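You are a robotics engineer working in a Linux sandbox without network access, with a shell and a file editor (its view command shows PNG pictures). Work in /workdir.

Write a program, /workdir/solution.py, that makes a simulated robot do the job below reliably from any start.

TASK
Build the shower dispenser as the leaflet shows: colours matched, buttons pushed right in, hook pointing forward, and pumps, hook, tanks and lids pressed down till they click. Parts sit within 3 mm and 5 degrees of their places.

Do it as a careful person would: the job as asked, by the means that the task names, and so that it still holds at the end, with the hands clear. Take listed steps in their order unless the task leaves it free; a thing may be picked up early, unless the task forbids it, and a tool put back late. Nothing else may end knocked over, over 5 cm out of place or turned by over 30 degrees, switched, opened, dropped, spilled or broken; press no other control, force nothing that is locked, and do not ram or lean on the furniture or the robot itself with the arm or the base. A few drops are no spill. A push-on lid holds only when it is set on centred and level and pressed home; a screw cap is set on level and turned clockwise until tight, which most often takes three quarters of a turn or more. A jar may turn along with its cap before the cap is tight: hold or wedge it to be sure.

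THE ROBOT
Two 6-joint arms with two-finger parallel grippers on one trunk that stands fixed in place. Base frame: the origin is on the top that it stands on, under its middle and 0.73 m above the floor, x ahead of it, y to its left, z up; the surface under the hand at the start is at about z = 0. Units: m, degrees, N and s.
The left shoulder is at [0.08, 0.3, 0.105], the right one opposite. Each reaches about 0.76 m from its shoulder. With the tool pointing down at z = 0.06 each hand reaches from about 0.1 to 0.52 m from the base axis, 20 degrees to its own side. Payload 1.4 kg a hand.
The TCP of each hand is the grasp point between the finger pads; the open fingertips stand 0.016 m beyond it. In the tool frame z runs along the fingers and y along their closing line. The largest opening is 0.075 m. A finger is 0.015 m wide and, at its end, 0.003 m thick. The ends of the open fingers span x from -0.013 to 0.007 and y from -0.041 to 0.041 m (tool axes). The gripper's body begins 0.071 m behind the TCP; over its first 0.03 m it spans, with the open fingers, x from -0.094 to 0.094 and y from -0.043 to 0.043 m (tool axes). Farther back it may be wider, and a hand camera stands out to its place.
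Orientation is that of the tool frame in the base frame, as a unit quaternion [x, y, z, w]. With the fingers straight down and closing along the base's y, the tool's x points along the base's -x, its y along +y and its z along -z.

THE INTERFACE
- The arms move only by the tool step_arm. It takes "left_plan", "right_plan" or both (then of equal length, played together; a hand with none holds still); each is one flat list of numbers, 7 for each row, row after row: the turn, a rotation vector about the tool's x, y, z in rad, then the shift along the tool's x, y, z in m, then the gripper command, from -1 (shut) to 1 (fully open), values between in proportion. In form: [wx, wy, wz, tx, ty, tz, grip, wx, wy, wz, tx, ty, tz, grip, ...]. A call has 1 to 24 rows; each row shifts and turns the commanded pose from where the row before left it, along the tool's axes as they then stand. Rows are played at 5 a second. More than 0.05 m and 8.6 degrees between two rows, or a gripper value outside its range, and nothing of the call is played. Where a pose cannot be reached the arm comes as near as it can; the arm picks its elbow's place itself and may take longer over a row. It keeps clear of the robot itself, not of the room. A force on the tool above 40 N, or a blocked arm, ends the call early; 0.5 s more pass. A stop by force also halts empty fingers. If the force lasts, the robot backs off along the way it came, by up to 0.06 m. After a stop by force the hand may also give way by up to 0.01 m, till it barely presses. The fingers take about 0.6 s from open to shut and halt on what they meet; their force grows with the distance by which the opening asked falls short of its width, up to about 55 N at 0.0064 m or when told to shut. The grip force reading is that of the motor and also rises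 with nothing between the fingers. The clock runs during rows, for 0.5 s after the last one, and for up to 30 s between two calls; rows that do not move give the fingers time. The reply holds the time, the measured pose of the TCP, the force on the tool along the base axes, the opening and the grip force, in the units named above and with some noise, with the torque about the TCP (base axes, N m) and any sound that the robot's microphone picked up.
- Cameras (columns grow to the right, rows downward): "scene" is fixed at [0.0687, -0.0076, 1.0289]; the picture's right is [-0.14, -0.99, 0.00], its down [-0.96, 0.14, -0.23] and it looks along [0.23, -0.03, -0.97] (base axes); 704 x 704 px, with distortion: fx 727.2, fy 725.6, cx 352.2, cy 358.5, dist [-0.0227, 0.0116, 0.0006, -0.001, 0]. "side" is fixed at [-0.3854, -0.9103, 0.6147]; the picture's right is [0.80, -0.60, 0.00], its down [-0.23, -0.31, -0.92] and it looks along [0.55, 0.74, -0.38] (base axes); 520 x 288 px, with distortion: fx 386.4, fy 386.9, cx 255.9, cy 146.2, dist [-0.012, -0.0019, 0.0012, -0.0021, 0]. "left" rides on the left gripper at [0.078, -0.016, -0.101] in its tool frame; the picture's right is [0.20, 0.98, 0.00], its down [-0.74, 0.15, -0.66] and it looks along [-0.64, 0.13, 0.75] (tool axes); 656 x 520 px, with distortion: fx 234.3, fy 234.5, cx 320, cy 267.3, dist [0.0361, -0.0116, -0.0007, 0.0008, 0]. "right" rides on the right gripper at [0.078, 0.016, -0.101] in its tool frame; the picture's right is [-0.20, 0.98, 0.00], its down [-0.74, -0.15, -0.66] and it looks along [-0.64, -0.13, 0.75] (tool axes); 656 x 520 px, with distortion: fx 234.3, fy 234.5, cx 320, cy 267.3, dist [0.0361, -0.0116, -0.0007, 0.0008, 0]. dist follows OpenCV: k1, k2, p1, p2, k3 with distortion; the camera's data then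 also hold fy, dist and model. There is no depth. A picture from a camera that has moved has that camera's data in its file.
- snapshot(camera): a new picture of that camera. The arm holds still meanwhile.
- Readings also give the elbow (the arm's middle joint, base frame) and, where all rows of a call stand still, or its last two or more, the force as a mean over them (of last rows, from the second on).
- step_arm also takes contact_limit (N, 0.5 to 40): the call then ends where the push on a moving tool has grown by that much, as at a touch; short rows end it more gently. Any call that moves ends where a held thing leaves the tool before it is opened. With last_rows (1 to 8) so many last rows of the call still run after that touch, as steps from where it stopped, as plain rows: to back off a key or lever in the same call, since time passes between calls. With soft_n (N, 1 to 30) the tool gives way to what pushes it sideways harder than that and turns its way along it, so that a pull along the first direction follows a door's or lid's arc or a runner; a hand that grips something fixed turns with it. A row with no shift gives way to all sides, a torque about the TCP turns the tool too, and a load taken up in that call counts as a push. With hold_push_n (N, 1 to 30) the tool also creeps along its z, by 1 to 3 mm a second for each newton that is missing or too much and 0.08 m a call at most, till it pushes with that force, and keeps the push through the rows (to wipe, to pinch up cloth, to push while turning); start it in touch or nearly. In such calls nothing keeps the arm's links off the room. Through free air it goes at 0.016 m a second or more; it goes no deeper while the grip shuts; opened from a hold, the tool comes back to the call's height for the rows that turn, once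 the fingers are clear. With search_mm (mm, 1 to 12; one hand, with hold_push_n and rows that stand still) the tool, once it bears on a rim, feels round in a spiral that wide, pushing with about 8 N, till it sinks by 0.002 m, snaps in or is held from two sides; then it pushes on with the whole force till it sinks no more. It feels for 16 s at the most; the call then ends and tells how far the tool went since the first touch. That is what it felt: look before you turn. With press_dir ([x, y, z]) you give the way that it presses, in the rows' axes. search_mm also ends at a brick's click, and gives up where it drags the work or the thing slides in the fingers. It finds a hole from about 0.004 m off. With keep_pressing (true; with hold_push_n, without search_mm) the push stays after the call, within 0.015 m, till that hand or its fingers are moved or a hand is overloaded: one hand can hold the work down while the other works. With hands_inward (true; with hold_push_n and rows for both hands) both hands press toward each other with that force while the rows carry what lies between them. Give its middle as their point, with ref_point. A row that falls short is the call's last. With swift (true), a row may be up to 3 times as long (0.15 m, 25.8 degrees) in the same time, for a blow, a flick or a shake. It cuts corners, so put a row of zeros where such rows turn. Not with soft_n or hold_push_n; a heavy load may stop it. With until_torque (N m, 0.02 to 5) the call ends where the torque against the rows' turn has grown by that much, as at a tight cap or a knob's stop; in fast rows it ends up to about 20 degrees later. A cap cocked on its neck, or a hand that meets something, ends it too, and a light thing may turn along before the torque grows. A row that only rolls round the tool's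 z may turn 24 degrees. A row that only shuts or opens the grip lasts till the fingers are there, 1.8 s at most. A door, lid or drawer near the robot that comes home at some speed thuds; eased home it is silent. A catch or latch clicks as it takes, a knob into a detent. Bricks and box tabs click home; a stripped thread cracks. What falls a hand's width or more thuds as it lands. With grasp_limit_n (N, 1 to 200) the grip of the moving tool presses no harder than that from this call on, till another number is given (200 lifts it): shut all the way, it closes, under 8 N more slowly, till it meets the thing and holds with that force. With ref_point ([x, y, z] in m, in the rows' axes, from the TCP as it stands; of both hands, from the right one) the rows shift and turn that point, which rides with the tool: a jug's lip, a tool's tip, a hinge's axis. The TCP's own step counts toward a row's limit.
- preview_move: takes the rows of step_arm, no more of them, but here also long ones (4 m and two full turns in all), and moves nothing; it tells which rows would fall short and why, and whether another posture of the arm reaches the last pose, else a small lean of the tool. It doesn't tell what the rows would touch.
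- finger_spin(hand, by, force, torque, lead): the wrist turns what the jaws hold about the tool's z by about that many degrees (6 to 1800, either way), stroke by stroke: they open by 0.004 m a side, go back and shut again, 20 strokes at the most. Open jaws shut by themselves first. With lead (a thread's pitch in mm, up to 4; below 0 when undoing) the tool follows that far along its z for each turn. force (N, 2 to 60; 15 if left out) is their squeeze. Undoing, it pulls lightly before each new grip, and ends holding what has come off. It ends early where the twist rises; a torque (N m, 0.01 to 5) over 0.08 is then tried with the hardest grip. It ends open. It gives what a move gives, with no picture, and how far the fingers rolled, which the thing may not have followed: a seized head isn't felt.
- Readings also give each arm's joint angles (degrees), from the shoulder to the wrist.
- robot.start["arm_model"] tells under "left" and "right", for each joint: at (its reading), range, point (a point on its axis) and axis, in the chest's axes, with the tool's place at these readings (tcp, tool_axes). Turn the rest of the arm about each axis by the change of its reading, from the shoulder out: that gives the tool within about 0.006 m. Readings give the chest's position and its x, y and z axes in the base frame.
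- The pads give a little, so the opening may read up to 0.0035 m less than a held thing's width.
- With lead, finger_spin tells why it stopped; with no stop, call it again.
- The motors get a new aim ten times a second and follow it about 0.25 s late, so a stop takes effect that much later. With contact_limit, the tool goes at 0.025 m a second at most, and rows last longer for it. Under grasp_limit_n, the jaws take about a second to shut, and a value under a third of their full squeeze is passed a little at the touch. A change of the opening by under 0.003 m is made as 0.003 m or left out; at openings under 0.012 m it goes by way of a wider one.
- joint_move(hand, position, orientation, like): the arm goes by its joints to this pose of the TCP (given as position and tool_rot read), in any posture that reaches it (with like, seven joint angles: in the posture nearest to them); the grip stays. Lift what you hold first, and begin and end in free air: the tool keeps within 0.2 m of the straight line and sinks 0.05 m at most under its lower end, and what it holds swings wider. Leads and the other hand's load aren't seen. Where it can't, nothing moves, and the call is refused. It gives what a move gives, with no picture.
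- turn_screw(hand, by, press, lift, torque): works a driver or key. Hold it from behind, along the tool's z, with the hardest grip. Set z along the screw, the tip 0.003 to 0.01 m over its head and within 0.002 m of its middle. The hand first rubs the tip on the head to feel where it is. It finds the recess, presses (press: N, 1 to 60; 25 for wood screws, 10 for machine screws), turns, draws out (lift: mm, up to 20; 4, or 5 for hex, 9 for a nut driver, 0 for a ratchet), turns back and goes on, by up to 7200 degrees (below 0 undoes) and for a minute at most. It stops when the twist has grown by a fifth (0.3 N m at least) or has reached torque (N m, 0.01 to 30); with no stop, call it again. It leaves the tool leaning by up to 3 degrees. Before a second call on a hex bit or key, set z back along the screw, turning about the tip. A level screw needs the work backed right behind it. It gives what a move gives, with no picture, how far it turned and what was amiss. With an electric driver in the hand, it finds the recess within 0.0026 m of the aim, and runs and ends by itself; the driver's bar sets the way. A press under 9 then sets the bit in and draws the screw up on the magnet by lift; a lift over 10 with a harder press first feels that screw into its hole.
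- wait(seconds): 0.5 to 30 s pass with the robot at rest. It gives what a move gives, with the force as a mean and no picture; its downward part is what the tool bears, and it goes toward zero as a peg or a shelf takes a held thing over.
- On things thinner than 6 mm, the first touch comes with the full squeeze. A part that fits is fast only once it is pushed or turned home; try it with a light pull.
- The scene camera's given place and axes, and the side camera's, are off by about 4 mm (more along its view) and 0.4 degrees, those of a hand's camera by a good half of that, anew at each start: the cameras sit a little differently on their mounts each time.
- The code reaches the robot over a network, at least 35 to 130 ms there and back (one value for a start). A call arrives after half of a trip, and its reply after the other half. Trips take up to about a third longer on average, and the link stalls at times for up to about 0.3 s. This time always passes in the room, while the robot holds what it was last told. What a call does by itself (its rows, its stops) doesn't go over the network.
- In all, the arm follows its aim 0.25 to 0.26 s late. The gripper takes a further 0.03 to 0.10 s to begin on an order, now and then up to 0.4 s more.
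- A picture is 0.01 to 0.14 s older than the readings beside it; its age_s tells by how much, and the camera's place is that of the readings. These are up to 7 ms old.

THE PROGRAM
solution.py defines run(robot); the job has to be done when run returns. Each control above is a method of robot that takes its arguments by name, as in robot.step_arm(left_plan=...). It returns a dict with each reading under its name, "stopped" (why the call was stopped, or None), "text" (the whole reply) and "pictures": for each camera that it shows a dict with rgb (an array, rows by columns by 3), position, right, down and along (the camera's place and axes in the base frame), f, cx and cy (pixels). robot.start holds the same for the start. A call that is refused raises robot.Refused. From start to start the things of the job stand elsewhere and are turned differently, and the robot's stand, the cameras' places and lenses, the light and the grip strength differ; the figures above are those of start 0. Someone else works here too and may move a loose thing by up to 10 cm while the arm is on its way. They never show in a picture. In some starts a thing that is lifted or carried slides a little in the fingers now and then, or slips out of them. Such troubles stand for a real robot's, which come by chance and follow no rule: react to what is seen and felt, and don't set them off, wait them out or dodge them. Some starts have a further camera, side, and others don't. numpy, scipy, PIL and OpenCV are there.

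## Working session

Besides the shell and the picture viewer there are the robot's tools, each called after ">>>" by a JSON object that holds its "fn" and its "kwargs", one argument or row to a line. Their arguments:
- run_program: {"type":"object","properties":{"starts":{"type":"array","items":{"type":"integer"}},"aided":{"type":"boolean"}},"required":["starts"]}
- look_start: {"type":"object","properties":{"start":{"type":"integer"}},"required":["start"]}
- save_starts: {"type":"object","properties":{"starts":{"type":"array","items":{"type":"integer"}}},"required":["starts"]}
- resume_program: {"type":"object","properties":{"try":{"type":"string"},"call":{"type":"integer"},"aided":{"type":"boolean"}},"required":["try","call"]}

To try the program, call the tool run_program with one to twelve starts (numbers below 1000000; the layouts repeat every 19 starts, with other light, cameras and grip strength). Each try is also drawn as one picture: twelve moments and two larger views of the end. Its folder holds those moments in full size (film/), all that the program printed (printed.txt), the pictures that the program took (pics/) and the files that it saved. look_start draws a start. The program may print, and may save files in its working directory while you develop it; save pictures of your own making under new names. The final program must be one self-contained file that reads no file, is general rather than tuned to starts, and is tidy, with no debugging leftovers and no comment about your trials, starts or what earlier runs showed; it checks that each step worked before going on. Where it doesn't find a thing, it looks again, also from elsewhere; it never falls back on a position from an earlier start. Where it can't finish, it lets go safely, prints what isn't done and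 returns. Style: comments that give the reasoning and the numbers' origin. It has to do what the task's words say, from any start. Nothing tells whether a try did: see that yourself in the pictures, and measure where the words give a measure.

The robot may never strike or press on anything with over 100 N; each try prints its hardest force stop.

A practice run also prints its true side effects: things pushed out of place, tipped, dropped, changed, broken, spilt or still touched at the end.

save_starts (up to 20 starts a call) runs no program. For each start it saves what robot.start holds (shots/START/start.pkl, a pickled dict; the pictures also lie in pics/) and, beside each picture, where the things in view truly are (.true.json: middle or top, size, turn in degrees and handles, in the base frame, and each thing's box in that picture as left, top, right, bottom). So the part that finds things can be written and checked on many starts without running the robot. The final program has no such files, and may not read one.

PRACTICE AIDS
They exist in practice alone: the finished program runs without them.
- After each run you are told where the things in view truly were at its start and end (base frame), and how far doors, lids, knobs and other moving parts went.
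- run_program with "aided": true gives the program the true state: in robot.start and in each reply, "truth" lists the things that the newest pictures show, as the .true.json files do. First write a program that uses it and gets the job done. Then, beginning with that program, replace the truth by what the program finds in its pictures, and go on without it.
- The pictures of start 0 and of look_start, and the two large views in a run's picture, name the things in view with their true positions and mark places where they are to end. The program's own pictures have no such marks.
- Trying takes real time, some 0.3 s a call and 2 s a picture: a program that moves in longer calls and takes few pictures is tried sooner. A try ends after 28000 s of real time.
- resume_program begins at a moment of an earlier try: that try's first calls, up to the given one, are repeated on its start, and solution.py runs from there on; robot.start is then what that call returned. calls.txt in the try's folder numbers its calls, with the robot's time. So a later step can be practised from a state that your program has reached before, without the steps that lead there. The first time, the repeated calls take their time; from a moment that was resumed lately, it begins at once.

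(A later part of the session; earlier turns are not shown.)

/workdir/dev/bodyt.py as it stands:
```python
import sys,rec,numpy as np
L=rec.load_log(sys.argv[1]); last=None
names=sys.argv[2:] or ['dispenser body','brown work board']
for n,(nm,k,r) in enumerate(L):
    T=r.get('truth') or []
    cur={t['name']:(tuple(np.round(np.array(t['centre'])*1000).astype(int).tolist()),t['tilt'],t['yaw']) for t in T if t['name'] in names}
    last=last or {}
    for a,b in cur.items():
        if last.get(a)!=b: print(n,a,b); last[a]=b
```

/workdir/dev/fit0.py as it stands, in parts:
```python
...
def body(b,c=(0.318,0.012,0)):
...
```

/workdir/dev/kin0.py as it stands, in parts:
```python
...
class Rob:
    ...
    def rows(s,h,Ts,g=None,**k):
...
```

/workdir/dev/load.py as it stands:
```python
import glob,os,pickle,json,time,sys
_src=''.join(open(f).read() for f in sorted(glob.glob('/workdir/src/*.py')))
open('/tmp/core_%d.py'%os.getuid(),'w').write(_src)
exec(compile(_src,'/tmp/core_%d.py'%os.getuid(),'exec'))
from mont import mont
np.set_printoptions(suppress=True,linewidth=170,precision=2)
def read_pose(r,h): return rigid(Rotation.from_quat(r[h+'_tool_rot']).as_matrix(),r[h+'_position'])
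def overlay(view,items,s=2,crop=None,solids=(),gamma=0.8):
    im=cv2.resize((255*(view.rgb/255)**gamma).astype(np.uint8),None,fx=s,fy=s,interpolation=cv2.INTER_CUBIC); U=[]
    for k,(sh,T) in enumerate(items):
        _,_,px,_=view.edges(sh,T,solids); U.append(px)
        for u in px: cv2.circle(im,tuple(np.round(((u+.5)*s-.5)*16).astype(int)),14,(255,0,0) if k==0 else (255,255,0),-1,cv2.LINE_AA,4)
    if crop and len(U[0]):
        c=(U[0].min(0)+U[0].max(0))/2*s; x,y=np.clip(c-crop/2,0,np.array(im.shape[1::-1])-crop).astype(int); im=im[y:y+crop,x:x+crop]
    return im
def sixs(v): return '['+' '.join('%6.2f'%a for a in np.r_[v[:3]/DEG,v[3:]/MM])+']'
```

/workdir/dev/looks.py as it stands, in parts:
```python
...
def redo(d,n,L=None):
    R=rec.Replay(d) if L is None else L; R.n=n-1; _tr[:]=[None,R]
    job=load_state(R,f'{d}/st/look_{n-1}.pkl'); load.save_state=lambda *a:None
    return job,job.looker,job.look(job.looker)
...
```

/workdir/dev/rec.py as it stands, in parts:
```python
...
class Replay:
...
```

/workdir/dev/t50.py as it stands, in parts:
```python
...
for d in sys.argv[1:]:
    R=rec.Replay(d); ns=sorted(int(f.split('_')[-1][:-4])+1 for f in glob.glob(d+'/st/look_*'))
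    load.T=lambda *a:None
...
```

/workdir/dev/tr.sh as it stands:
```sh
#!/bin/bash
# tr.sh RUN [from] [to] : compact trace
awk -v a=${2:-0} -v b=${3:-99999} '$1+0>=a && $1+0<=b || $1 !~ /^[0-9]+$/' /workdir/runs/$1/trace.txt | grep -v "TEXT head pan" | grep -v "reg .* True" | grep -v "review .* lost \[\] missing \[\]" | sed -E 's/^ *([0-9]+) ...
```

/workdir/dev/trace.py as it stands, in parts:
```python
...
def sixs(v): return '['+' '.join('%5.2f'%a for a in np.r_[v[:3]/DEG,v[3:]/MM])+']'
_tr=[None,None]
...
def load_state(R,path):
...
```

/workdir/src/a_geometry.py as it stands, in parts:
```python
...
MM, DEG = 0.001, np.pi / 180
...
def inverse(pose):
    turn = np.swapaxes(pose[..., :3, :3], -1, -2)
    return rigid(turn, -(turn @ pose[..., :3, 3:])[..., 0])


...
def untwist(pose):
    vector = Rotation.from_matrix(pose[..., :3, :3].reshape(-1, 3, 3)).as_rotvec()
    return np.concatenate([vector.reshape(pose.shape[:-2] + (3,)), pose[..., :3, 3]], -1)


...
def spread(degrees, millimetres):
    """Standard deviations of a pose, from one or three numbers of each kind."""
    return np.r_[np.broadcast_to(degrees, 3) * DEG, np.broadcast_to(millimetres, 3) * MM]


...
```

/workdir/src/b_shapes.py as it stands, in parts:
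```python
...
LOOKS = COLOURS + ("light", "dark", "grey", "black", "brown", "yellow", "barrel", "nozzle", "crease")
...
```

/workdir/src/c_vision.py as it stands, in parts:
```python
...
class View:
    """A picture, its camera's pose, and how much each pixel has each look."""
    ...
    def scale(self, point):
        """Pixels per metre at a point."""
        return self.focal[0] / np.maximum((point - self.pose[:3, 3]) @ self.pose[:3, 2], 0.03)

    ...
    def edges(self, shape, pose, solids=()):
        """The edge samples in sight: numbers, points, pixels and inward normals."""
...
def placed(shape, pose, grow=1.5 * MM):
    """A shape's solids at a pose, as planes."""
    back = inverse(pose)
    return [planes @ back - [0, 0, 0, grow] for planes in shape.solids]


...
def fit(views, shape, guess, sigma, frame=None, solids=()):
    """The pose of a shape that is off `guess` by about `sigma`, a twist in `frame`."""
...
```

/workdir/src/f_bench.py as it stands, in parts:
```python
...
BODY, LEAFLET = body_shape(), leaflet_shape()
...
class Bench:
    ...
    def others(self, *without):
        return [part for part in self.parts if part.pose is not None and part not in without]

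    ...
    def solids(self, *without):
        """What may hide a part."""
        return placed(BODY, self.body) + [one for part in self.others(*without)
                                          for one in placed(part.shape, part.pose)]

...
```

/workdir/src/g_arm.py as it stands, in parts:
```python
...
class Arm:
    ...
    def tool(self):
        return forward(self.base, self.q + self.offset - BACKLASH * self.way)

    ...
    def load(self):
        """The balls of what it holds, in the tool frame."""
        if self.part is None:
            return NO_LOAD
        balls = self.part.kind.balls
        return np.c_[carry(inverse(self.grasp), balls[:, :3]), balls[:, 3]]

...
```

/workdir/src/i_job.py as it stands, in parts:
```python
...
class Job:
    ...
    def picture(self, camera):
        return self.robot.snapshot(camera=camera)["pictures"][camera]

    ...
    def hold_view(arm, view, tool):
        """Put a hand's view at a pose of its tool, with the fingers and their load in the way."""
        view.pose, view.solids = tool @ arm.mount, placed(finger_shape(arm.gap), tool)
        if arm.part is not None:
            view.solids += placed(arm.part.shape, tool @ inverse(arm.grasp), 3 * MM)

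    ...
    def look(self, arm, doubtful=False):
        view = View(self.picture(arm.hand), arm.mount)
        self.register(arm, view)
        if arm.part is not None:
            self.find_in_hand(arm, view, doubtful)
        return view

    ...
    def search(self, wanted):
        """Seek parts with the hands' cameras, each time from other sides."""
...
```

View /workdir/runs/020_start35/film.png

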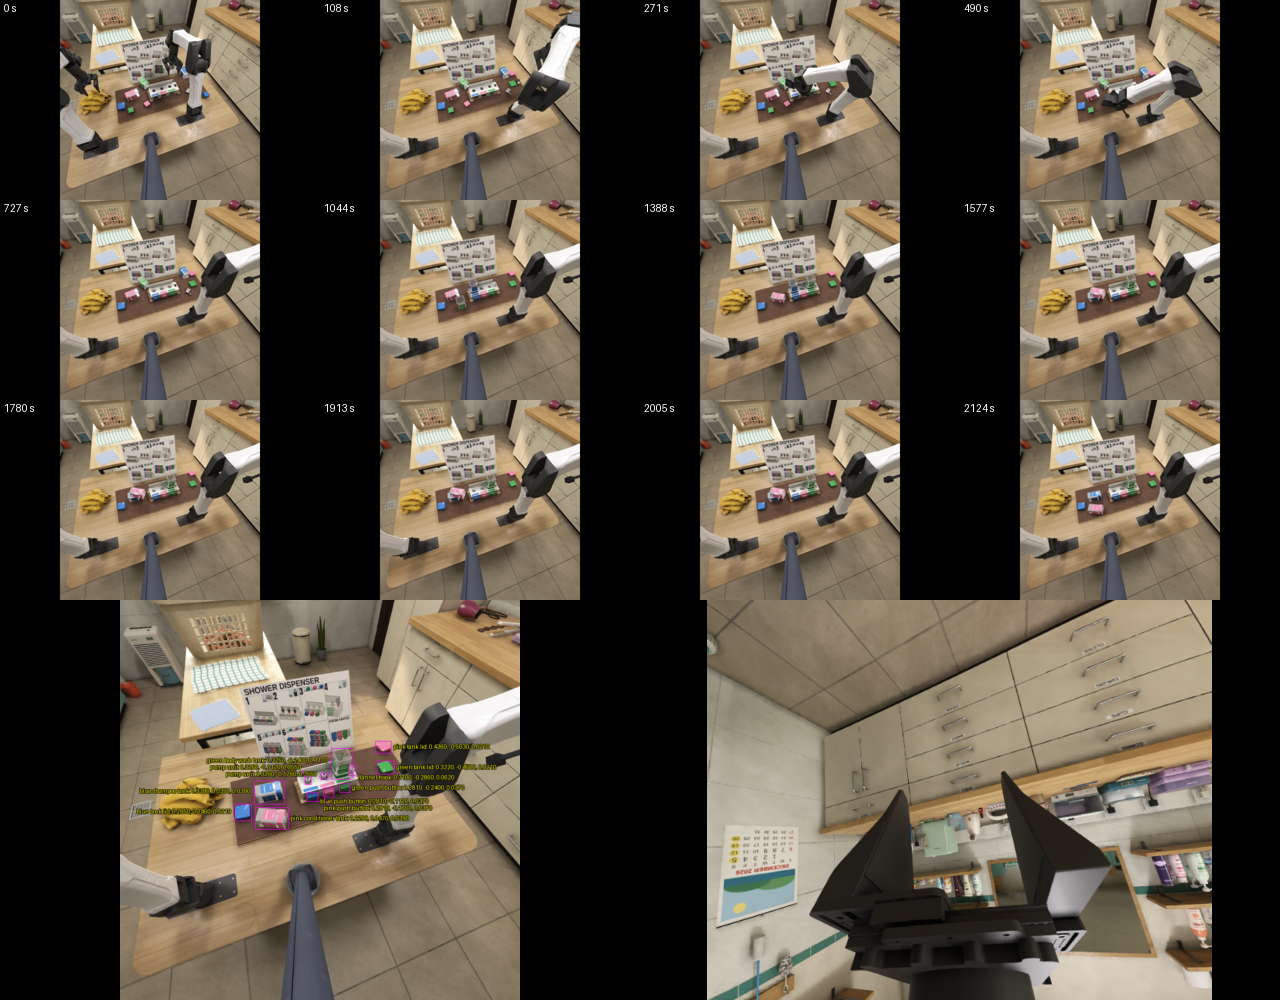

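```bash
cd /workdir/dev; ./tr.sh 020_start35 491 566 | uniq | cut -c1-170; echo ...; ./tr.sh 020_start35 660 686 | uniq | cut -c1-170; python3 bodyt.py ../runs/020_start35 "blue shampoo tank" "dispenser body" "green body wash tank" | awk '$1>436'
```

```text
491 glide [2.64 -2.66 0.59] F [-4.3 -0.4 -4.1]
491 HOME green tank true [8 -51 110] tilt 0 yaw 90.0, est-true [-0.5 0 -0.5]
491 ADVANCE ['pink tank']
493 pick pink tank [39 237 39] up[-1 0 -0] cost 4.5 left lean 10 w54 true [38 239 39] tilt 90 yaw -78.0, est-true [0.7 -2.3 0]
496 pick pink tank [38 239 39] up[-1 -0 -0.01] cost 3.9 left lean 10 w54 true [38 239 39] tilt 90 yaw -78.0, est-true [0.5 0.3 -0.2]
497 settle x1 1.2 [0.30 0.02 0.20 -0.72 -1.00 -0.38]
498 glide [0.24 -1.82 3.16] F [-0.3 0.1 1.9]
499 fingers 0.0 -> 53.2 52.6
500 glide [0.81 -1.58 0.14] F [-4.7 4.4 -4.3]
501 hand 0.74/134 [-0.03 1.23 -0.90 1.42 -0.12 -0.29] gap 53.2
501 true [38 239 95] tilt 90 yaw -38.0, est-true [0.1 0.4 1]
501 place stage [-80 250 39] up[-1 0 0] lean 12
504 hand 0.74/134 [0.11 -0.02 -0.00 0.00 -0.03 -0.05] gap 53.2
504 true [-81 247 92] tilt 88 yaw -103.0, est-true [0.9 2.4 0.1]
505 glide [0.3 -1.47 -0.33] F [-0.8 -0.4 1.3]
506 glide [0.78 -2.44 2.94] F [-0.2 -0.6 2.7]
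507 fingers 61.0 -> 61.2 0.1
508 glide [1.32 -1.72 -4.2] F [0.9 -0.1 -2.4]
508 pick pink tank [-80 250 39] up[-1 0 0] cost 1.9 left lean 40 w54 true [-80 247 39] tilt 90 yaw 102.0, est-true [0 3 0]
510 reg left False 0.41/121 x6 [-0.61 0.21 -0.30 -0.20 2.31 1.66]
510 pick pink tank [-85 251 38] up[-1 -0 0] cost 1.3 left lean 40 w54 true [-80 247 39] tilt 90 yaw 102.0, est-true [-4.5 4.2 -0.6]
513 settle x3 0.8 [0.01 -0.09 0.01 -0.31 0.42 1.54]
514 glide [0.36 0.32 0.36] F [1.1 -0.5 3]
515 fingers 0.0 -> 53.2 52.7
516 glide [1.43 0.56 -2.27] F [0.6 -0.5 -2.6]
517 reg left False 0.37/102 x6 [-0.00 0.00 -0.00 -0.00 0.01 0.01]
517 hand 0.73/134 [-0.61 0.42 0.40 -0.46 -0.05 3.87] gap 53.2
517 true [-79 247 98] tilt 90 yaw 90.0, est-true [-5.6 2.6 -3.9]
517 place SEAT16 [7 13 110] up[0 0 1] lean 51
520 hand 0.66/133 [-0.14 0.04 -0.22 -0.02 0.15 0.01] gap 53.2
520 true [-61 17 132] tilt 1 yaw 90.0, est-true [0.2 -0.3 -0]
521 glide [0.31 1.45 -0.19] F [-3.6 4.4 -3.3]
524 settle x3 1.0 [-0.12 0.23 -0.05 1.78 -0.24 0.62]
525 reg left False 0.33/79 x6 [-0.23 -0.22 0.00 -1.46 0.92 -0.70]
525 hand 0.69/22 [-0.21 -25.75 0.11 -6.43 -0.36 -6.59] gap 53.2
525 true [8 14 128] tilt 0 yaw 90.0, est-true [0.2 -14.4 14.5]
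527 glide [0.81 -0.27 -1.15] F [-1.9 2.5 -2.3]
528 glide [8.27 -0.96 -7.25] F [4.4 -5.9 3]
529 glide [-0.18 -0.19 -10.47] F [3.9 -4.5 1]
529 TROUBLE the left arm cannot reach along a straight move 
530 reg left False 0.44/386 x6 [-0.10 -0.12 -0.01 -0.73 0.40 -0.30]
530 hand 0.68/133 [0.12 25.82 -0.35 8.63 0.42 3.28] gap 53.2
530 true [-59 15 124] tilt 2 yaw 90.0, est-true [1.5 -1.5 3.4]
530 place stage [0 200 39] up[-1 0 0] lean 39
533 hand 0.75/134 [0.05 0.29 0.20 -0.13 -0.22 0.38] gap 53.2
533 true [7 198 101] tilt 89 yaw -161.0, est-true [1.1 2.9 -1]
534 glide [1.6 -0.71 0.81] F [-0.9 1.5 1.4]
535 glide [1.41 -0.72 2.58] F [0 0.5 2.7]
536 fingers 61.0 -> 61.2 0.1
537 glide [0.98 -0.94 -4.18] F [0.6 1.5 -2.2]
537 ADVANCE ['pink tank']
540 pick pink tank [0 200 39] up[-1 0 0] cost 1.8 left lean 40 w54 true [1 198 39] tilt 90 yaw 80.0, est-true [-1 2 0]
543 pick pink tank [2 201 39] up[-1 -0 -0] cost 1.2 left lean 40 w54 true [1 198 39] tilt 90 yaw 80.0, est-true [0.6 2.8 -0.3]
544 settle x1 0.6 [0.02 0.00 0.12 2.36 0.18 -1.89]
545 glide [-0.54 -1.45 0.84] F [1.6 1.1 2]
546 fingers 0.0 -> 53.0 52.7
547 glide [1.8 -1.38 -6.92] F [-1.8 0.9 -3.6]
548 hand 0.76/132 [0.17 0.60 0.15 0.19 -0.03 1.15] gap 53.0
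548 true [3 196 92] tilt 90 yaw -17.0, est-true [0.9 3.7 -0.4]
548 place SEAT16 [7 13 110] up[0 0 1] lean 51
551 hand 0.68/132 [0.09 -0.01 0.02 -0.01 0.07 0.03] gap 53.0
551 true [-64 19 126] tilt 1 yaw 89.0, est-true [0.7 -0.4 -0.3]
552 glide [0.36 0.47 0.5] F [-1.3 0.5 -0.5]
555 settle x3 0.4 [0.02 -0.13 0.01 1.33 0.11 1.40]
556 reg left False 0.46/144 x6 [-0.21 -0.20 -0.01 -1.55 0.69 -0.85]
556 hand 0.69/20 [0.18 -15.19 -0.25 -6.75 -0.13 -7.60] gap 53.0
556 true [8 13 128] tilt 1 yaw 90.0, est-true [0.1 -7.3 12]
561 glide [1.87 -0.97 -8.9] F [7 -9.1 2.9]
562 glide [9.86 -1.68 -11.51] F [6.1 -5.9 0.8]
563 glide [-1.23 0.72 -8.28] F [3.4 -5.3 1.4]
563 TROUBLE the left arm is held up 
564 reg left False 0.46/362 x6 [-0.10 -0.11 -0.02 -0.77 0.30 -0.39]
564 hand 0.70/132 [-0.25 14.96 0.15 8.61 0.26 5.14] gap 53.0
564 true [-61 16 126] tilt 1 yaw 90.0, est-true [2.3 -1.3 4.1]
564 place stage [0 200 39] up[-1 0 0] lean 40
 File "solution.py", line 2022, in attempt
 step(*arguments)
 ~~~~^^^^^^^^^^^^
 File "solution.py", line 2094, in g
 r=f(*a,**k)
 File "solution.py", line 1991, in advance
 self.convey(plan)
 ~~~~~~~~~~~^^^^^^
 File "solution.py", line 1995, in convey
 if self.deliver(plan, self.fetch(plan)) in plan.goals:
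 ~~~~~~~~~~^^^^^^
 File "solution.py", line 1784, in fetch
 self.move(arm, arm.solve(self.hover(arm, here, tool)))
 ~~~~~~~~~^^^^^^^^^^^^^^^^^^^^^^^^^^^^^^^^^^^^^^^^^^^^^
 File "solution.py", line 1575, in move
 return arm.travel(way[1:])
 ~~~~~~~~~~^^^^^^^^^
 File "solution.py", line 1272, in travel
 self.shortfall()
 ~~~~~~~~~~~~~~^^
 File "solution.py", line 1258, in shortfall
 self.give_up("is held up")
 ~~~~~~~~~~~~^^^^^^^^^^^^^^
 File "solution.py", line 1243, in give_up
 raise Trouble(f"the {self.hand} arm {why}")
<run_path>.Trouble: the right arm is held up

The above exception was the direct cause of the following exception:

Traceback (most recent call last):
 File "solution.py", line 2162, in run
 try: job.work(); T('DONE')
 ~~~~~~~~^^
 File "solution.py", line 2053, in work
 self.build(kind)
 ~~~~~~~~~~^^^^^^
 File "solution.py", line 2039, in build
 self.attempt(self.advance, waiting)
 ~~~~~~~~~~~~^^^^^^^^^^^^^^^^^^^^^^^
 File "solution.py", line 2094, in g
 r=f(*a,**k)
 File "solution.py", line 2028, in attempt
 raise Trouble("there were too many setbacks") from trouble
<run_path>.Trouble: there were too many setbacks

...
660 TEXT heard: pop
660 glide [1.62 7.45 11.51] F [-4 7.8 8.7]
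662 TEXT heard: pop
666 glide [-0.65 -5.27 1.06] F [-3.6 5.9 -2.5]
667 glide [0.72 -0.89 -0.59] F [4 -4.9 0.2]
668 glide [-0.58 1.99 -4.56] F [3.4 -6.5 2.5]
668 TROUBLE the left arm is held up 
669 reg left False 0.37/208 x6 [-0.09 -0.10 -0.00 -0.72 0.32 -0.59]
669 hand 0.67/127 [-0.28 -16.46 0.97 3.46 -0.28 -4.04] gap 53.2
669 true [-60 35 136] tilt 29 yaw 91.0, est-true [1.7 -2 3.7]
669 place stage [0 200 39] up[-1 0 0] lean 12
672 hand 0.72/128 [0.08 1.46 -0.11 0.50 0.09 1.44] gap 53.2
672 true [2 195 102] tilt 90 yaw -62.0, est-true [1.2 2 -0.2]
673 glide [0.44 -1.6 41.82] F [0.5 3.3 21.6]
674 glide [-1.04 -1.64 50.1] F [2.8 2.9 27.2]
675 TEXT stopped in row 1 (left hand): the force on the tool passed its limit at 40 N (the readings are from after the stop); the commanded pose is now the measured one
678 glide [0.76 -1.3 -4.01] F [-5 2.8 -2.4]
678 TROUBLE the left arm was stopped (stopped in row 1 (left hand): the force on the tool passed its limit at 40 N (the readings are from after the stop); the commanded p
678 ADVANCE ['pink tank']
681 pick pink tank [43 201 39] up[-1 0 0] cost 2.4 left lean 40 w54 true [0 194 93] tilt 90 yaw 178.0, est-true [42.7 6.5 -53.9]
681 unblock pink tank -> pink tank
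681 pick pink tank [43 201 39] up[-1 0 0] cost 2.4 left lean 40 w54 true [0 194 93] tilt 90 yaw 178.0, est-true [42.7 6.5 -53.9]
684 reg left False 0.48/163 x6 [-0.51 0.14 -0.13 -0.93 1.59 2.32]
684 review True lost ['pink tank'] missing []
684 TROUBLE the pink tank is not where it was 
684 ADVANCE ['pink tank']
 File "solution.py", line 2022, in attempt
 step(*arguments)
 ~~~~^^^^^^^^^^^^
 File "solution.py", line 2094, in g
 r=f(*a,**k)
 File "solution.py", line 1991, in advance
 self.convey(plan)
 ~~~~~~~~~~~^^^^^^
 File "solution.py", line 1995, in convey
 if self.deliver(plan, self.fetch(plan)) in plan.goals:
 ~~~~~~~~~~^^^^^^
 File "solution.py", line 1784, in fetch
 self.move(arm, arm.solve(self.hover(arm, here, tool)))
 ~~~~~~~~~^^^^^^^^^^^^^^^^^^^^^^^^^^^^^^^^^^^^^^^^^^^^^
 File "solution.py", line 1575, in move
 return arm.travel(way[1:])
 ~~~~~~~~~~^^^^^^^^^
 File "solution.py", line 1272, in travel
 self.shortfall()
 ~~~~~~~~~~~~~~^^
 File "solution.py", line 1258, in shortfall
 self.give_up("is held up")
 ~~~~~~~~~~~~^^^^^^^^^^^^^^
 File "solution.py", line 1243, in give_up
 raise Trouble(f"the {self.hand} arm {why}")
<run_path>.Trouble: the right arm is held up

The above exception was the direct cause of the following exception:

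Traceback (most recent call last):
 File "solution.py", line 2162, in run
 try: job.work(); T('DONE')
 ~~~~~~~~^^
 File "solution.py", line 2053, in work
 self.build(kind)
 ~~~~~~~~~~^^^^^^
 File "solution.py", line 2039, in build
 self.attempt(self.advance, waiting)
 ~~~~~~~~~~~~^^^^^^^^^^^^^^^^^^^^^^^
 File "solution.py", line 2094, in g
 r=f(*a,**k)
 File "solution.py", line 2028, in attempt
 raise Trouble("there were too many setbacks") from trouble
<run_path>.Trouble: there were too many setbacks

447 blue shampoo tank ((326, -111, 109), 0, -90.0)
447 green body wash tank ((257, 9, 39), 90, -68.0)
448 blue shampoo tank ((326, -111, 110), 0, -90.0)
448 green body wash tank ((255, 10, 95), 90, -48.0)
450 green body wash tank ((247, 0, 124), 3, -180.0)
451 green body wash tank ((247, 1, 123), 3, -180.0)
453 green body wash tank ((252, 1, 68), 2, -180.0)
454 blue shampoo tank ((326, -111, 109), 0, -90.0)
454 green body wash tank ((253, 1, 60), 2, -180.0)
455 blue shampoo tank ((326, -111, 110), 0, -90.0)
455 green body wash tank ((251, 1, 60), 0, -180.0)
464 green body wash tank ((250, 1, 60), 1, -180.0)
465 green body wash tank ((249, 1, 107), 1, -180.0)
467 green body wash tank ((256, -233, 139), 0, 93.0)
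468 green body wash tank ((259, -239, 139), 1, 90.0)
470 green body wash tank ((311, -243, 130), 0, 90.0)
471 green body wash tank ((325, -242, 126), 0, 90.0)
472 green body wash tank ((325, -240, 128), 1, 90.0)
474 blue shampoo tank ((326, -111, 109), 0, -90.0)
474 green body wash tank ((325, -239, 111), 1, 90.0)
475 green body wash tank ((325, -240, 111), 1, 90.0)
477 blue shampoo tank ((326, -111, 110), 0, -90.0)
477 green body wash tank ((326, -239, 111), 0, 90.0)
484 green body wash tank ((325, -240, 111), 1, 90.0)
485 blue shampoo tank ((326, -111, 109), 0, -90.0)
486 green body wash tank ((325, -240, 110), 1, 90.0)
486 dispenser body ((318, -188, 56), 0, -90.0)
487 green body wash tank ((325, -240, 109), 1, 90.0)
488 blue shampoo tank ((325, -111, 110), 0, -90.0)
488 green body wash tank ((325, -239, 110), 0, 90.0)
488 dispenser body ((318, -188, 57), 0, -90.0)
490 green body wash tank ((326, -239, 110), 0, 90.0)
499 blue shampoo tank ((325, -111, 109), 0, -90.0)
499 green body wash tank ((326, -239, 109), 0, 90.0)
500 blue shampoo tank ((325, -111, 110), 0, -90.0)
500 green body wash tank ((326, -239, 110), 0, 90.0)
506 blue shampoo tank ((325, -111, 109), 0, -90.0)
506 green body wash tank ((326, -239, 109), 0, 90.0)
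507 blue shampoo tank ((325, -111, 110), 0, -90.0)
507 green body wash tank ((326, -239, 110), 0, 90.0)
515 blue shampoo tank ((325, -111, 109), 0, -90.0)
515 green body wash tank ((326, -239, 109), 0, 90.0)
516 blue shampoo tank ((325, -111, 110), 0, -90.0)
516 green body wash tank ((326, -239, 110), 0, 90.0)
536 green body wash tank ((325, -239, 110), 0, 90.0)
546 blue shampoo tank ((325, -111, 109), 0, -90.0)
546 green body wash tank ((326, -239, 109), 0, 90.0)
547 blue shampoo tank ((325, -111, 110), 0, -90.0)
547 green body wash tank ((326, -239, 110), 0, 90.0)
554 green body wash tank ((325, -239, 110), 0, 90.0)
569 blue shampoo tank ((325, -111, 109), 0, -90.0)
569 green body wash tank ((325, -239, 109), 0, 90.0)
570 blue shampoo tank ((325, -111, 110), 0, -90.0)
570 green body wash tank ((325, -239, 110), 0, 90.0)
580 blue shampoo tank ((325, -111, 109), 0, -90.0)
580 green body wash tank ((325, -239, 109), 0, 90.0)
581 blue shampoo tank ((325, -111, 110), 0, -90.0)
581 green body wash tank ((325, -239, 110), 0, 90.0)
591 blue shampoo tank ((325, -111, 109), 0, -90.0)
591 green body wash tank ((326, -239, 109), 0, 90.0)
594 blue shampoo tank ((325, -111, 110), 0, -90.0)
594 green body wash tank ((326, -239, 110), 0, 90.0)
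603 blue shampoo tank ((325, -111, 109), 0, -90.0)
603 green body wash tank ((326, -239, 109), 0, 90.0)
604 blue shampoo tank ((325, -111, 110), 0, -90.0)
604 green body wash tank ((326, -239, 110), 0, 90.0)
614 blue shampoo tank ((325, -111, 109), 0, -90.0)
614 green body wash tank ((326, -239, 109), 0, 90.0)
615 blue shampoo tank ((325, -111, 110), 0, -90.0)
615 green body wash tank ((326, -239, 110), 0, 90.0)
633 blue shampoo tank ((325, -111, 109), 0, -90.0)
633 green body wash tank ((326, -239, 109), 0, 90.0)
634 blue shampoo tank ((325, -111, 110), 0, -90.0)
634 green body wash tank ((326, -239, 110), 0, 90.0)
656 blue shampoo tank ((326, -111, 110), 0, -90.0)
657 blue shampoo tank ((326, -111, 109), 0, -90.0)
657 green body wash tank ((326, -239, 109), 0, 90.0)
660 blue shampoo tank ((327, -109, 111), 4, -88.0)
660 green body wash tank ((326, -240, 109), 0, 90.0)
660 dispenser body ((318, -189, 56), 0, -90.0)
661 blue shampoo tank ((326, -110, 111), 3, -90.0)
662 blue shampoo tank ((326, -112, 110), 0, -89.0)
662 green body wash tank ((326, -245, 112), 7, 89.0)
663 blue shampoo tank ((327, -114, 111), 3, -88.0)
663 green body wash tank ((326, -253, 114), 16, 90.0)
664 green body wash tank ((326, -253, 115), 16, 90.0)
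664 dispenser body ((318, -189, 57), 0, -90.0)
665 blue shampoo tank ((327, -114, 112), 3, -88.0)
666 blue shampoo tank ((326, -81, 117), 26, -90.0)
666 green body wash tank ((326, -240, 111), 0, 89.0)
667 blue shampoo tank ((338, 35, 39), 90, 172.0)
668 blue shampoo tank ((338, 35, 39), 90, 44.0)
673 blue shampoo tank ((338, 35, 38), 90, 155.0)
673 green body wash tank ((326, -240, 110), 0, 89.0)
673 dispenser body ((318, -189, 56), 0, -90.0)
674 blue shampoo tank ((338, 35, 38), 90, 156.0)
675 blue shampoo tank ((338, 35, 39), 90, 121.0)
675 green body wash tank ((325, -240, 110), 0, 89.0)
675 dispenser body ((318, -189, 57), 0, -90.0)
676 blue shampoo tank ((338, 35, 39), 90, 15.0)
676 green body wash tank ((326, -240, 111), 0, 89.0)
677 blue shampoo tank ((338, 35, 39), 90, 17.0)
678 blue shampoo tank ((338, 35, 39), 90, 178.0)
851 blue shampoo tank ((317, 37, 49), 90, 175.0)
851 green body wash tank ((325, -240, 110), 0, 89.0)
851 dispenser body ((318, -189, 56), 0, -90.0)
852 blue shampoo tank ((339, 35, 40), 90, -4.0)
852 green body wash tank ((325, -240, 111), 0, 89.0)
852 dispenser body ((318, -189, 57), 0, -90.0)
853 blue shampoo tank ((338, 35, 39), 90, 89.0)
```

```bash
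cd /workdir/dev; python3 looks.py ../runs/020_start35 520 525 530 510 | cut -c1-150
```

```text
 520    0.0   reg left True 0.52/277 x7 [ 0.47  0.57  0.05  3.63 -1.86  1.39] 0.9s
 520    0.0   hand 0.66/133 [-0.14  0.04 -0.22 -0.02  0.15  0.01] gap 53.2
 520    0.0     true [-61.  17. 132.] tilt 1 yaw 90.0, est-true [ 0.2 -0.3 -0. ]
 525    0.0   reg left False 0.33/79 x6 [-0.23 -0.22  0.00 -1.46  0.92 -0.70] 0.6s
 525    0.0   hand 0.69/22 [-0.21 -25.75  0.11 -6.43 -0.36 -6.59] gap 53.2
 525    0.0     true [  8.  14. 128.] tilt 0 yaw 90.0, est-true [  0.2 -14.4  14.5]
 530    0.0   reg left False 0.44/386 x6 [-0.10 -0.12 -0.01 -0.73  0.40 -0.30] 0.8s
 530    0.0   hand 0.68/133 [ 0.12 25.82 -0.35  8.63  0.42  3.28] gap 53.2
 530    0.0     true [-59.  15. 124.] tilt 2 yaw 90.0, est-true [ 1.5 -1.5  3.4]
 510    0.0   reg left False 0.41/121 x6 [-0.61  0.21 -0.30 -0.20  2.31  1.66] 0.5s
```

View /workdir/v/a.png

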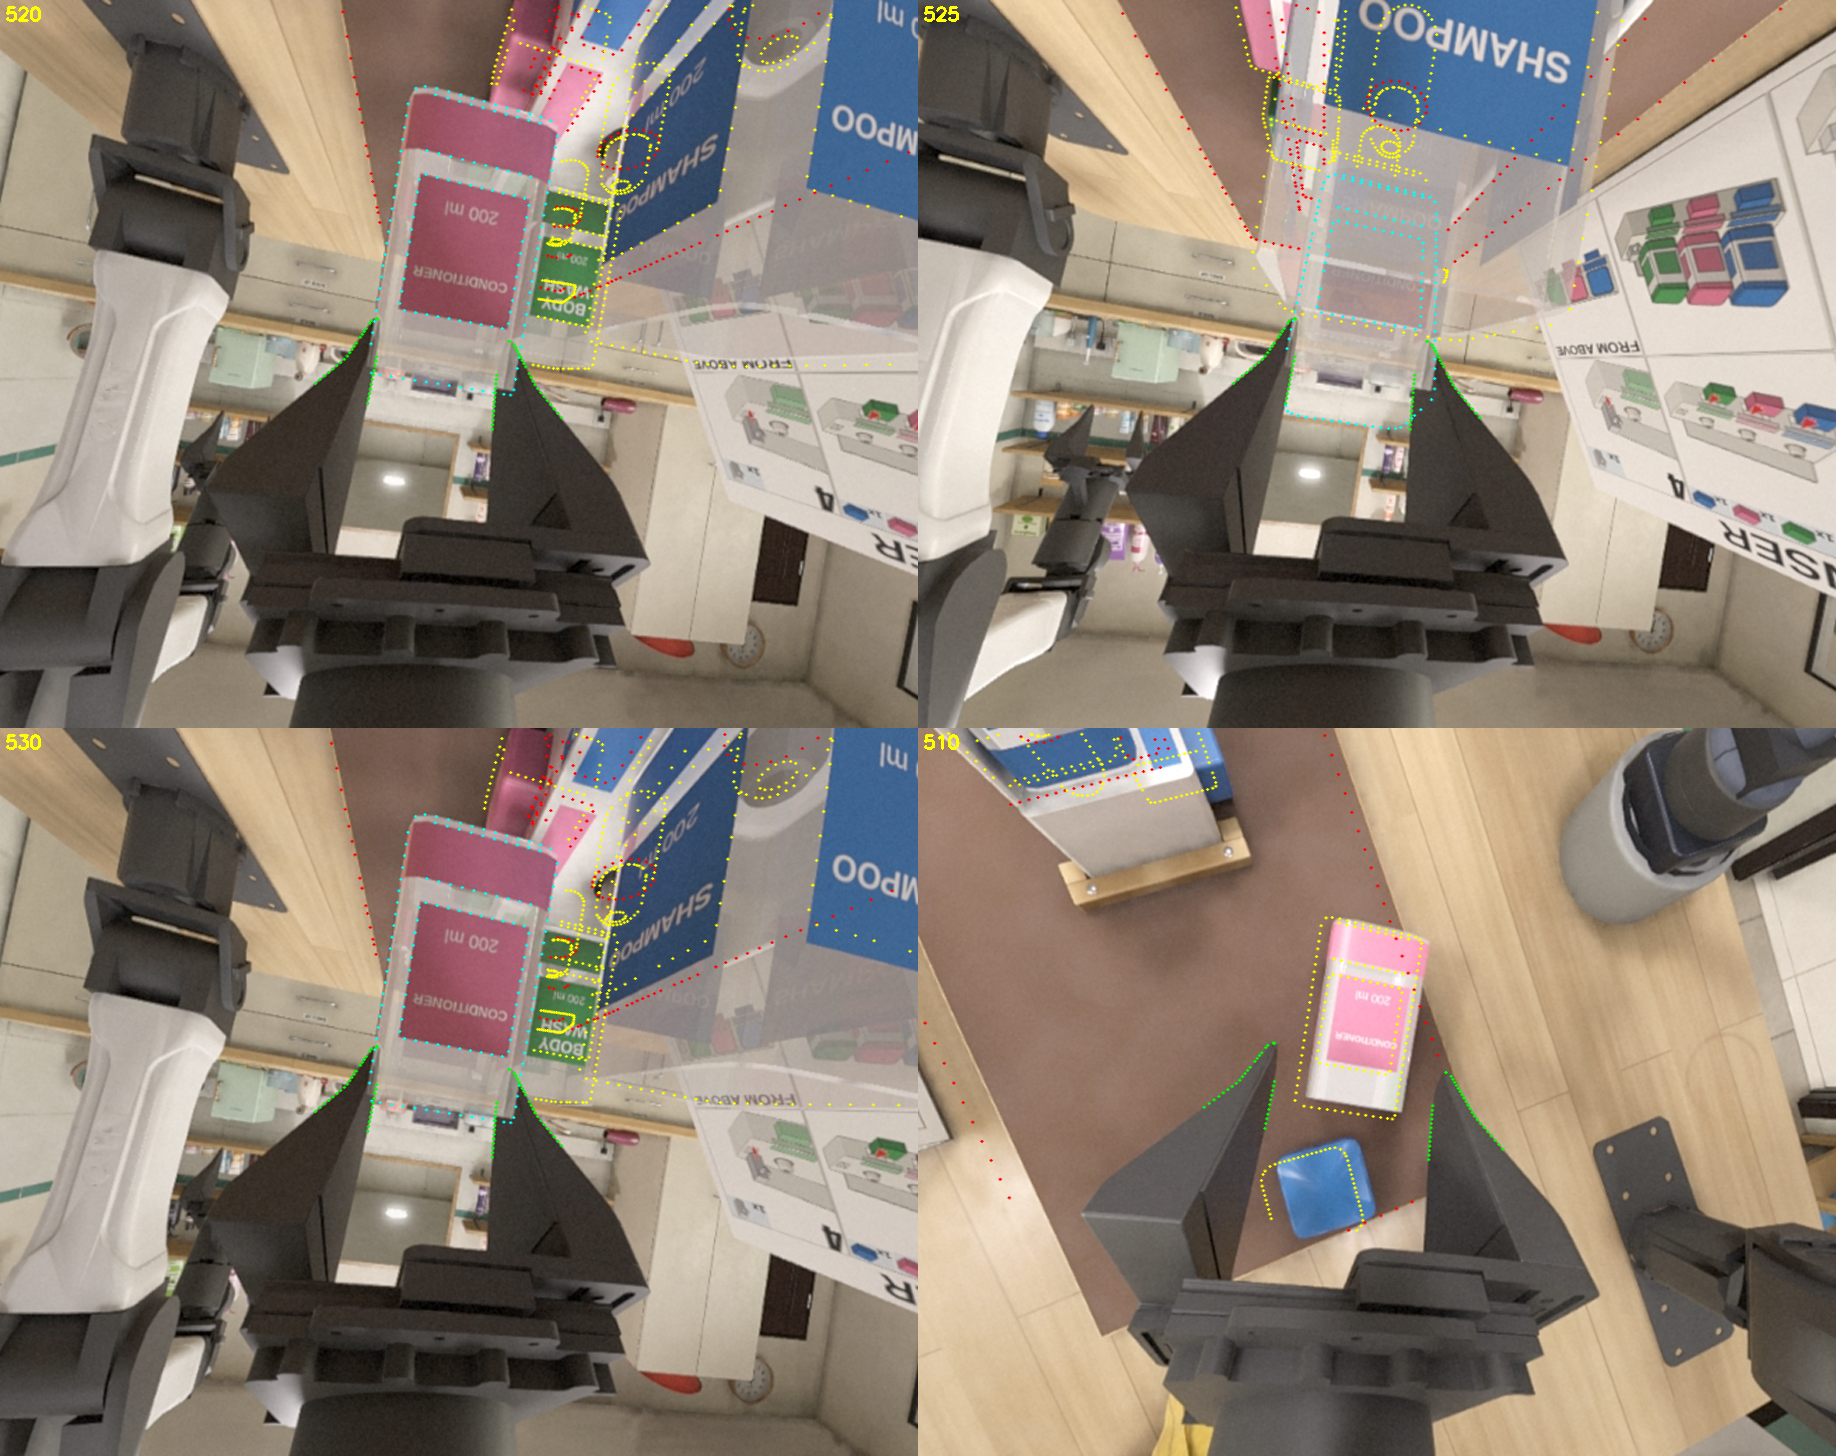

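```bash
cd /workdir/dev; for s in 20 24 31; do echo == $s; grep -E "TROUBLE|False 0|TEXT" ../runs/020_start$s/trace.txt | grep -v -E "head pan|heard: snap *$" | sed -E 's/ +/ /g' | cut -c1-130; done; echo; ./tr.sh 020_start35 240 264 | uniq | cut -c1-150
```

```text
== 20
 196 497.2 reg left False 0.49/340 x6 [-0.24 0.17 0.13 0.93 1.12 1.02] 0.5s
 201 506.4 reg left False 0.48/384 x6 [-0.00 0.00 0.00 0.00 0.00 0.00] 0.5s
 211 526.3 reg left False 0.44/159 x6 [ 0.07 0.03 -0.06 -0.15 -0.36 -0.27] 0.3s
 218 540.0 reg left False 0.38/147 x6 [ 0.22 -0.18 -0.10 -0.65 -1.14 -1.30] 0.3s
 228 557.9 reg left False 0.45/134 x6 [ 0.00 -0.00 -0.00 -0.00 -0.01 -0.01] 0.3s
 238 575.7 reg left False 0.41/159 x6 [ 0.00 -0.00 -0.00 -0.00 -0.00 -0.00] 0.3s
 248 593.6 reg left False 0.40/152 x6 [ 0.00 -0.00 -0.00 -0.00 -0.00 -0.00] 0.3s
 267 645.8 reg right False 0.48/238 x6 [ 0.02 -0.08 0.06 -0.43 -0.04 0.00] 0.5s
 276 661.4 reg right False 0.42/199 x6 [ 0.08 -0.20 0.28 -1.16 -0.18 -0.11] 0.4s
 284 674.7 reg right False 0.45/196 x6 [ 0.00 -0.00 0.01 -0.03 -0.00 -0.00] 0.4s
 312 745.7 reg right False 0.44/359 x6 [-0.29 -0.10 0.32 -0.02 1.64 -0.15] 0.5s
 319 759.1 reg right False 0.36/241 x6 [-0.00 -0.00 0.00 -0.00 0.01 -0.00] 0.5s
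 322 763.9 reg right False 0.45/241 x6 [-0.00 -0.00 0.00 -0.00 0.01 -0.00] 0.5s
 453 1080.1 reg right False 0.49/625 x6 [-0.03 -0.13 -0.15 0.88 -0.23 -1.59] 0.7s
 506 1204.8 reg left False 0.49/250 x6 [ 0.06 -0.01 0.20 -0.76 0.29 -1.16] 0.7s
 511 1214.5 reg left False 0.42/161 x6 [ 0.00 -0.00 0.00 -0.01 0.00 -0.01] 0.6s
 518 1230.2 TROUBLE the left arm is held up 
 519 1230.2 reg left False 0.39/383 x6 [ 0.00 -0.00 0.00 -0.00 0.00 -0.01] 0.7s
 525 1251.8 reg left False 0.35/315 x6 [-0.36 0.24 0.39 2.37 0.15 1.45] 0.6s
 535 1274.8 reg left False 0.15/208 x6 [-0.00 0.00 0.00 0.01 0.00 0.01] 0.6s
 540 1284.5 reg left False 0.46/223 x6 [-0.00 0.00 0.00 0.00 0.00 0.00] 0.6s
 543 1292.3 reg left False 0.48/268 x6 [ 0.00 0.00 -0.00 0.02 -0.01 0.02] 0.7s
 545 1294.8 reg left False 0.50/294 x6 [ 0.00 0.00 -0.00 0.00 -0.00 0.00] 0.7s
 555 1313.2 reg left False 0.44/192 x6 [ 0.01 0.02 0.04 -0.13 0.01 0.01] 0.6s
 677 1578.8 reg right False 0.48/1032 x6 [-0.02 0.10 0.07 -0.15 -1.15 0.01] 0.8s
== 24
 283 680.9 TEXT left hand out of reach, approached as far as the arm can: row 7 (row 7: the arm would meet the robot's body; short
 284 681.7 TROUBLE the left arm was stopped (out of reach) 
 287 688.5 reg left False 0.41/254 x6 [ 0.25 -0.32 -0.26 -1.45 -1.06 -2.39] 0.4s
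 287 688.5 TROUBLE the green button is not in its seat 
 300 728.3 reg right False 0.44/229 x6 [ 0.18 0.16 0.19 -0.62 -0.75 1.10] 0.4s
 308 741.1 reg right False 0.43/231 x6 [ 0.00 0.00 0.00 -0.00 -0.00 0.00] 0.4s
 329 796.2 reg right False 0.49/242 x6 [ 0.10 -0.01 -0.14 0.33 0.11 -0.17] 0.4s
 474 1119.3 reg right False 0.47/215 x6 [-0.03 -0.00 -0.07 -0.32 -0.04 0.34] 0.6s
 558 1294.5 reg left False 0.48/270 x6 [-0.06 0.03 0.09 -0.46 0.24 -0.22] 0.7s
 563 1303.3 reg left False 0.47/250 x6 [-0.00 0.00 0.00 -0.00 0.00 -0.00] 0.7s
== 31
 246 616.9 reg left False 0.45/21 x6 [-0.07 -0.03 0.09 0.00 0.38 0.15] 0.2s
 294 730.2 reg left False 0.48/333 x6 [ 0.17 -0.42 -0.02 -1.93 -1.41 -2.22] 0.5s
 307 754.6 reg left False 0.48/268 x6 [ 0.04 -0.04 -0.05 -0.06 -0.35 -0.09] 0.5s
 344 837.5 reg right False 0.36/346 x6 [-0.33 0.28 0.22 -1.18 0.58 -2.44] 0.5s
 349 846.7 reg right False 0.35/327 x6 [-0.00 0.00 0.00 -0.00 0.00 -0.00] 0.6s
 479 1162.9 reg right False 0.49/303 x6 [ 0.24 -0.56 -0.05 -2.63 0.48 -2.91] 0.7s
 490 1182.3 reg right False 0.49/220 x6 [-0.05 0.05 -0.04 -0.26 0.13 0.47] 0.6s
 532 1267.2 reg right False 0.47/855 x6 [ 0.01 0.18 -0.19 0.21 1.21 1.39] 0.9s
 618 1431.7 reg right False 0.41/862 x6 [-0.00 0.08 0.11 0.12 -0.32 0.50] 0.8s

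243 settle x7 0.9 [-0.06 -0.01 -0.11 0.38 -0.89 0.28]
244 hand 0.83/41 [0.07 -0.05 0.01 0.05 -0.03 -0.07] gap 35.0
244 true [-62 12 37] tilt 2 yaw -90.0, est-true [-0.3 0.1 0.9]
244 gate [-0.09 -0.04 0.09 0.20 -0.94 -0.10]
245 glide [-0.81 0.25 -0.11] F [-2.9 7.8 -0.7]
247 hand 0.79/27 [-0.08 -0.51 0.09 -0.31 -0.01 0.22] gap 35.0
247 true [-41 13 38] tilt 1 yaw -90.0, est-true [0.2 -0.1 0.4]
247 sink True [-0.34 -0.08 0.42]
248 fingers 43.0 -> 43.0 0.1
249 glide [0.58 -0.22 -5.05] F [1.2 -7.7 0.3]
249 ADVANCE ['pink button', 'green button']
249 push pink button left cost 1.0 lean 55
251 reg left False 0.49/175 x6 [-0.13 -0.28 0.10 -1.44 0.26 -2.42]
251 measure 7.4 0.38/35 [0.60 2.60 0.63 -7.44 -0.35 2.10] true [-41 13 37] tilt 3 yaw -90.0, est-true [-4.4 -0.4 3.1]
255 settle x4 1.2 [0.10 -0.13 -0.02 -0.45 -0.92 0.55]
256 glide [-1.89 0.54 -1.49] F [0.7 -1.8 0.9]
257 bear 4 [-0.41 1.37 -1.64] F [-2.2 -3.2 0.8] lag 1.6
258 bear 6 [0.59 1.69 -1.83] F [-5.3 2.5 0.6] lag 2.6
260 glide [1.51 -0.41 -0.7] F [1.8 3.8 -1.1]
260 ADVANCE ['pink button', 'green button']
260 push pink button left cost 1.0 lean 55
262 reg left False 0.48/177 x6 [-0.00 -0.00 0.00 -0.00 0.00 -0.00]
262 TROUBLE the pink button is not in its seat 
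262 ADVANCE ['pink button', 'green button']
 File "solution.py", line 2022, in attempt
 step(*arguments)
 ~~~~^^^^^^^^^^^^
 File "solution.py", line 2094, in g
 r=f(*a,**k)
 File "solution.py", line 1991, in advance
 self.convey(plan)
 ~~~~~~~~~~~^^^^^^
 File "solution.py", line 1995, in convey
 if self.deliver(plan, self.fetch(plan)) in plan.goals:
 ~~~~~~~~~~^^^^^^
 File "solution.py", line 1784, in fetch
 self.move(arm, arm.solve(self.hover(arm, here, tool)))
 ~~~~~~~~~^^^^^^^^^^^^^^^^^^^^^^^^^^^^^^^^^^^^^^^^^^^^^
 File "solution.py", line 1575, in move
 return arm.travel(way[1:])
 ~~~~~~~~~~^^^^^^^^^
 File "solution.py", line 1272, in travel
 self.shortfall()
 ~~~~~~~~~~~~~~^^
 File "solution.py", line 1258, in shortfall
 self.give_up("is held up")
 ~~~~~~~~~~~~^^^^^^^^^^^^^^
 File "solution.py", line 1243, in give_up
 raise Trouble(f"the {self.hand} arm {why}")
<run_path>.Trouble: the right arm is held up

The above exception was the direct cause of the following exception:

Traceback (most recent call last):
 File "solution.py", line 2162, in run
 try: job.work(); T('DONE')
 ~~~~~~~~^^
 File "solution.py", line 2053, in work
 self.build(kind)
 ~~~~~~~~~~^^^^^^
 File "solution.py", line 2039, in build
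 self.attempt(self.advance, waiting)
 ~~~~~~~~~~~~^^^^^^^^^^^^^^^^^^^^^^^
 File "solution.py", line 2094, in g
 r=f(*a,**k)
 File "solution.py", line 2028, in attempt
 raise Trouble("there were too many setbacks") from trouble
<run_path>.Trouble: there were too many setbacks
```

```bash
cd /workdir/dev; sed -i 's/\$1+0>=a \&\& \$1+0<=b || \$1 !~ \/^\[0-9\]+\$\//{if ($1 ~ \/^[0-9]+$\/) n=$1} n+0>=a \&\& n+0<=b/' tr.sh; cat tr.sh | tail -1 | cut -c1-150
cat > t54.py <<'E'
"""hit rates of the edge groups used for registration"""
from looks import *
import glob,collections
def hits(v,sh,P,solids):
    i,pt,px,n=v.edges(sh,P,solids)
    if not len(i): return i,np.zeros(0),np.zeros(0)
    co=np.hypot(0.95,0.35*MM*v.scale(pt)); off,st=v.search(sh.look[i],px,n,2*np.median(co)**2)
    return i,st*np.exp(-0.5*(off/co/0.8)**2),off
load.T=lambda *a:None
H=collections.defaultdict(list); OFF=collections.defaultdict(list); rows=[]
for d in sys.argv[1:]:
    R=rec.Replay(d); ns=sorted(int(f.split('_')[-1][:-4])+1 for f in glob.glob(d+'/st/look_*'))
    for n in ns[::2]:
        R.n=n-1; _tr[:]=[None,R]; job=load_state(R,f'{d}/st/look_{n-1}.pkl'); arm=job.looker; b=job.bench
        if not any(p.home for p in b.parts) or (d[-2:]=='35' and n>655): continue
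        v=View(job.picture(arm.hand),arm.mount); tool=arm.tool(); job.hold_view(arm,v,tool)
        sol=[o for p in b.others() for o in placed(p.shape,p.pose)]
        f=fit([v],BODY,b.body,spread(0.7,3),tool,sol)
        rows.append((d[-2:],n,f.score,f.count))
        if f.count<60 or f.score<0.45: continue
        v.pose=b.body@inverse(f.pose)@v.pose
        i,h,o=hits(v,BODY,b.body,sol); stage=sum(p.home for p in b.parts); stage='p' if stage<4 else 'b' if stage<8 else 't'
        for lk in set(BODY.look[i]): H['body',LOOKS[lk] if lk>2 else 'colour',stage]+=list(h[BODY.look[i]==lk])
        for p in b.parts:
            if p.home:
                i,h,o=hits(v,p.shape,p.pose,b.solids(p))
                for lk in set(p.shape.look[i]): H[p.kind.name,LOOKS[lk] if lk>2 else 'colour','']+=list(h[p.shape.look[i]==lk])
                if len(i)>25:
                    g=fit([v],p.shape,p.pose,spread(1,1.5),solids=b.solids(p))
                    if g.score>0.5: OFF[p.kind.name].append(untwist(inverse(p.pose)@g.pose))
    del R
for k in sorted(H): print(k,len(H[k]),'%.2f'%np.mean(H[k]))
for k,v in OFF.items(): print(k,len(v),sixs(np.median(v,0)),sixs(np.std(v,0)))
s=np.array([r[2] for r in rows]); print(np.percentile(s,[0,5,10,25,50])); print([(r[0],r[1],round(r[2],2),r[3]) for r in rows if r[2]<0.5])
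E
time python3 t54.py ../runs/020_start20 ../runs/020_start24 ../runs/020_start31 ../runs/020_start35 | sed 's/np.float64//g'
```

```text
awk -v a=${2:-0} -v b=${3:-99999} '{if ($1 ~ /^[0-9]+$/) n=$1} n+0>=a && n+0<=b' /workdir/runs/$1/trace.txt | grep -v "TEXT head pan" | grep -v "reg .Traceback (most recent call last):
  File "/workdir/dev/t54.py", line 14, in <module>
    R.n=n-1; _tr[:]=[None,R]; job=load_state(R,f'{d}/st/look_{n-1}.pkl'); arm=job.looker; b=job.bench
             ^^^
NameError: name '_tr' is not defined. Did you mean: 'str'?

real	0m0.777s
user	0m0.821s
sys	0m0.120s
```

```bash
cd /workdir/dev; sed -i 's/^import glob,collections/import glob,collections\nfrom load import _tr,_job/' t54.py; time python3 t54.py ../runs/020_start20 ../runs/020_start24 ../runs/020_start31 ../runs/020_start35 | sed 's/np.float64//g'
```

```text
('body', 'brown', 'b') 1933 0.70
('body', 'brown', 'p') 1446 0.63
('body', 'brown', 't') 2224 0.80
('body', 'colour', 'b') 4965 0.73
('body', 'colour', 'p') 3187 0.74
('body', 'colour', 't') 3000 0.72
('body', 'dark', 'b') 664 0.71
('body', 'dark', 'p') 2105 0.85
('body', 'grey', 'b') 821 0.70
('body', 'grey', 'p') 866 0.74
('body', 'grey', 't') 389 0.78
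('body', 'light', 'b') 1988 0.95
('body', 'light', 'p') 1525 0.92
('body', 'light', 't') 1573 0.84
('button', 'colour', '') 3938 0.46
('button', 'crease', '') 1425 0.44
('hook', 'grey', '') 641 0.18
('lid', 'colour', '') 618 0.66
('pump', 'dark', '') 1511 0.86
('pump', 'nozzle', '') 3215 0.22
('tank', 'colour', '') 3366 0.34
('tank', 'grey', '') 2510 0.24
pump 55 [ 0.03 -0.08  0.00  0.00 -0.04  0.35] [ 0.15  0.19  0.01  0.21  0.23  0.45]
button 101 [-0.05 -0.26  0.01  0.67 -0.14 -0.72] [ 0.34  0.64  0.25  0.35  0.52  0.29]
tank 54 [ 0.15 -0.06 -0.06  0.11 -0.11  1.25] [ 0.37  0.33  0.50  0.62  0.88  0.83]
lid 12 [ 0.00 -0.13 -0.04 -0.17 -0.31  0.06] [ 0.37  0.26  0.25  0.30  0.46  0.17]
[0.34 0.54 0.6  0.72 0.79]
[('20', 228, (0.45), 111), ('20', 248, (0.45), 119), ('20', 319, (0.39), 113), ('31', 323, (0.35), 49), ('31', 344, (0.41), 147), ('35', 650, (0.34), 55)]
real	1m27.339s
user	1m24.553s
sys	0m0.526s
```

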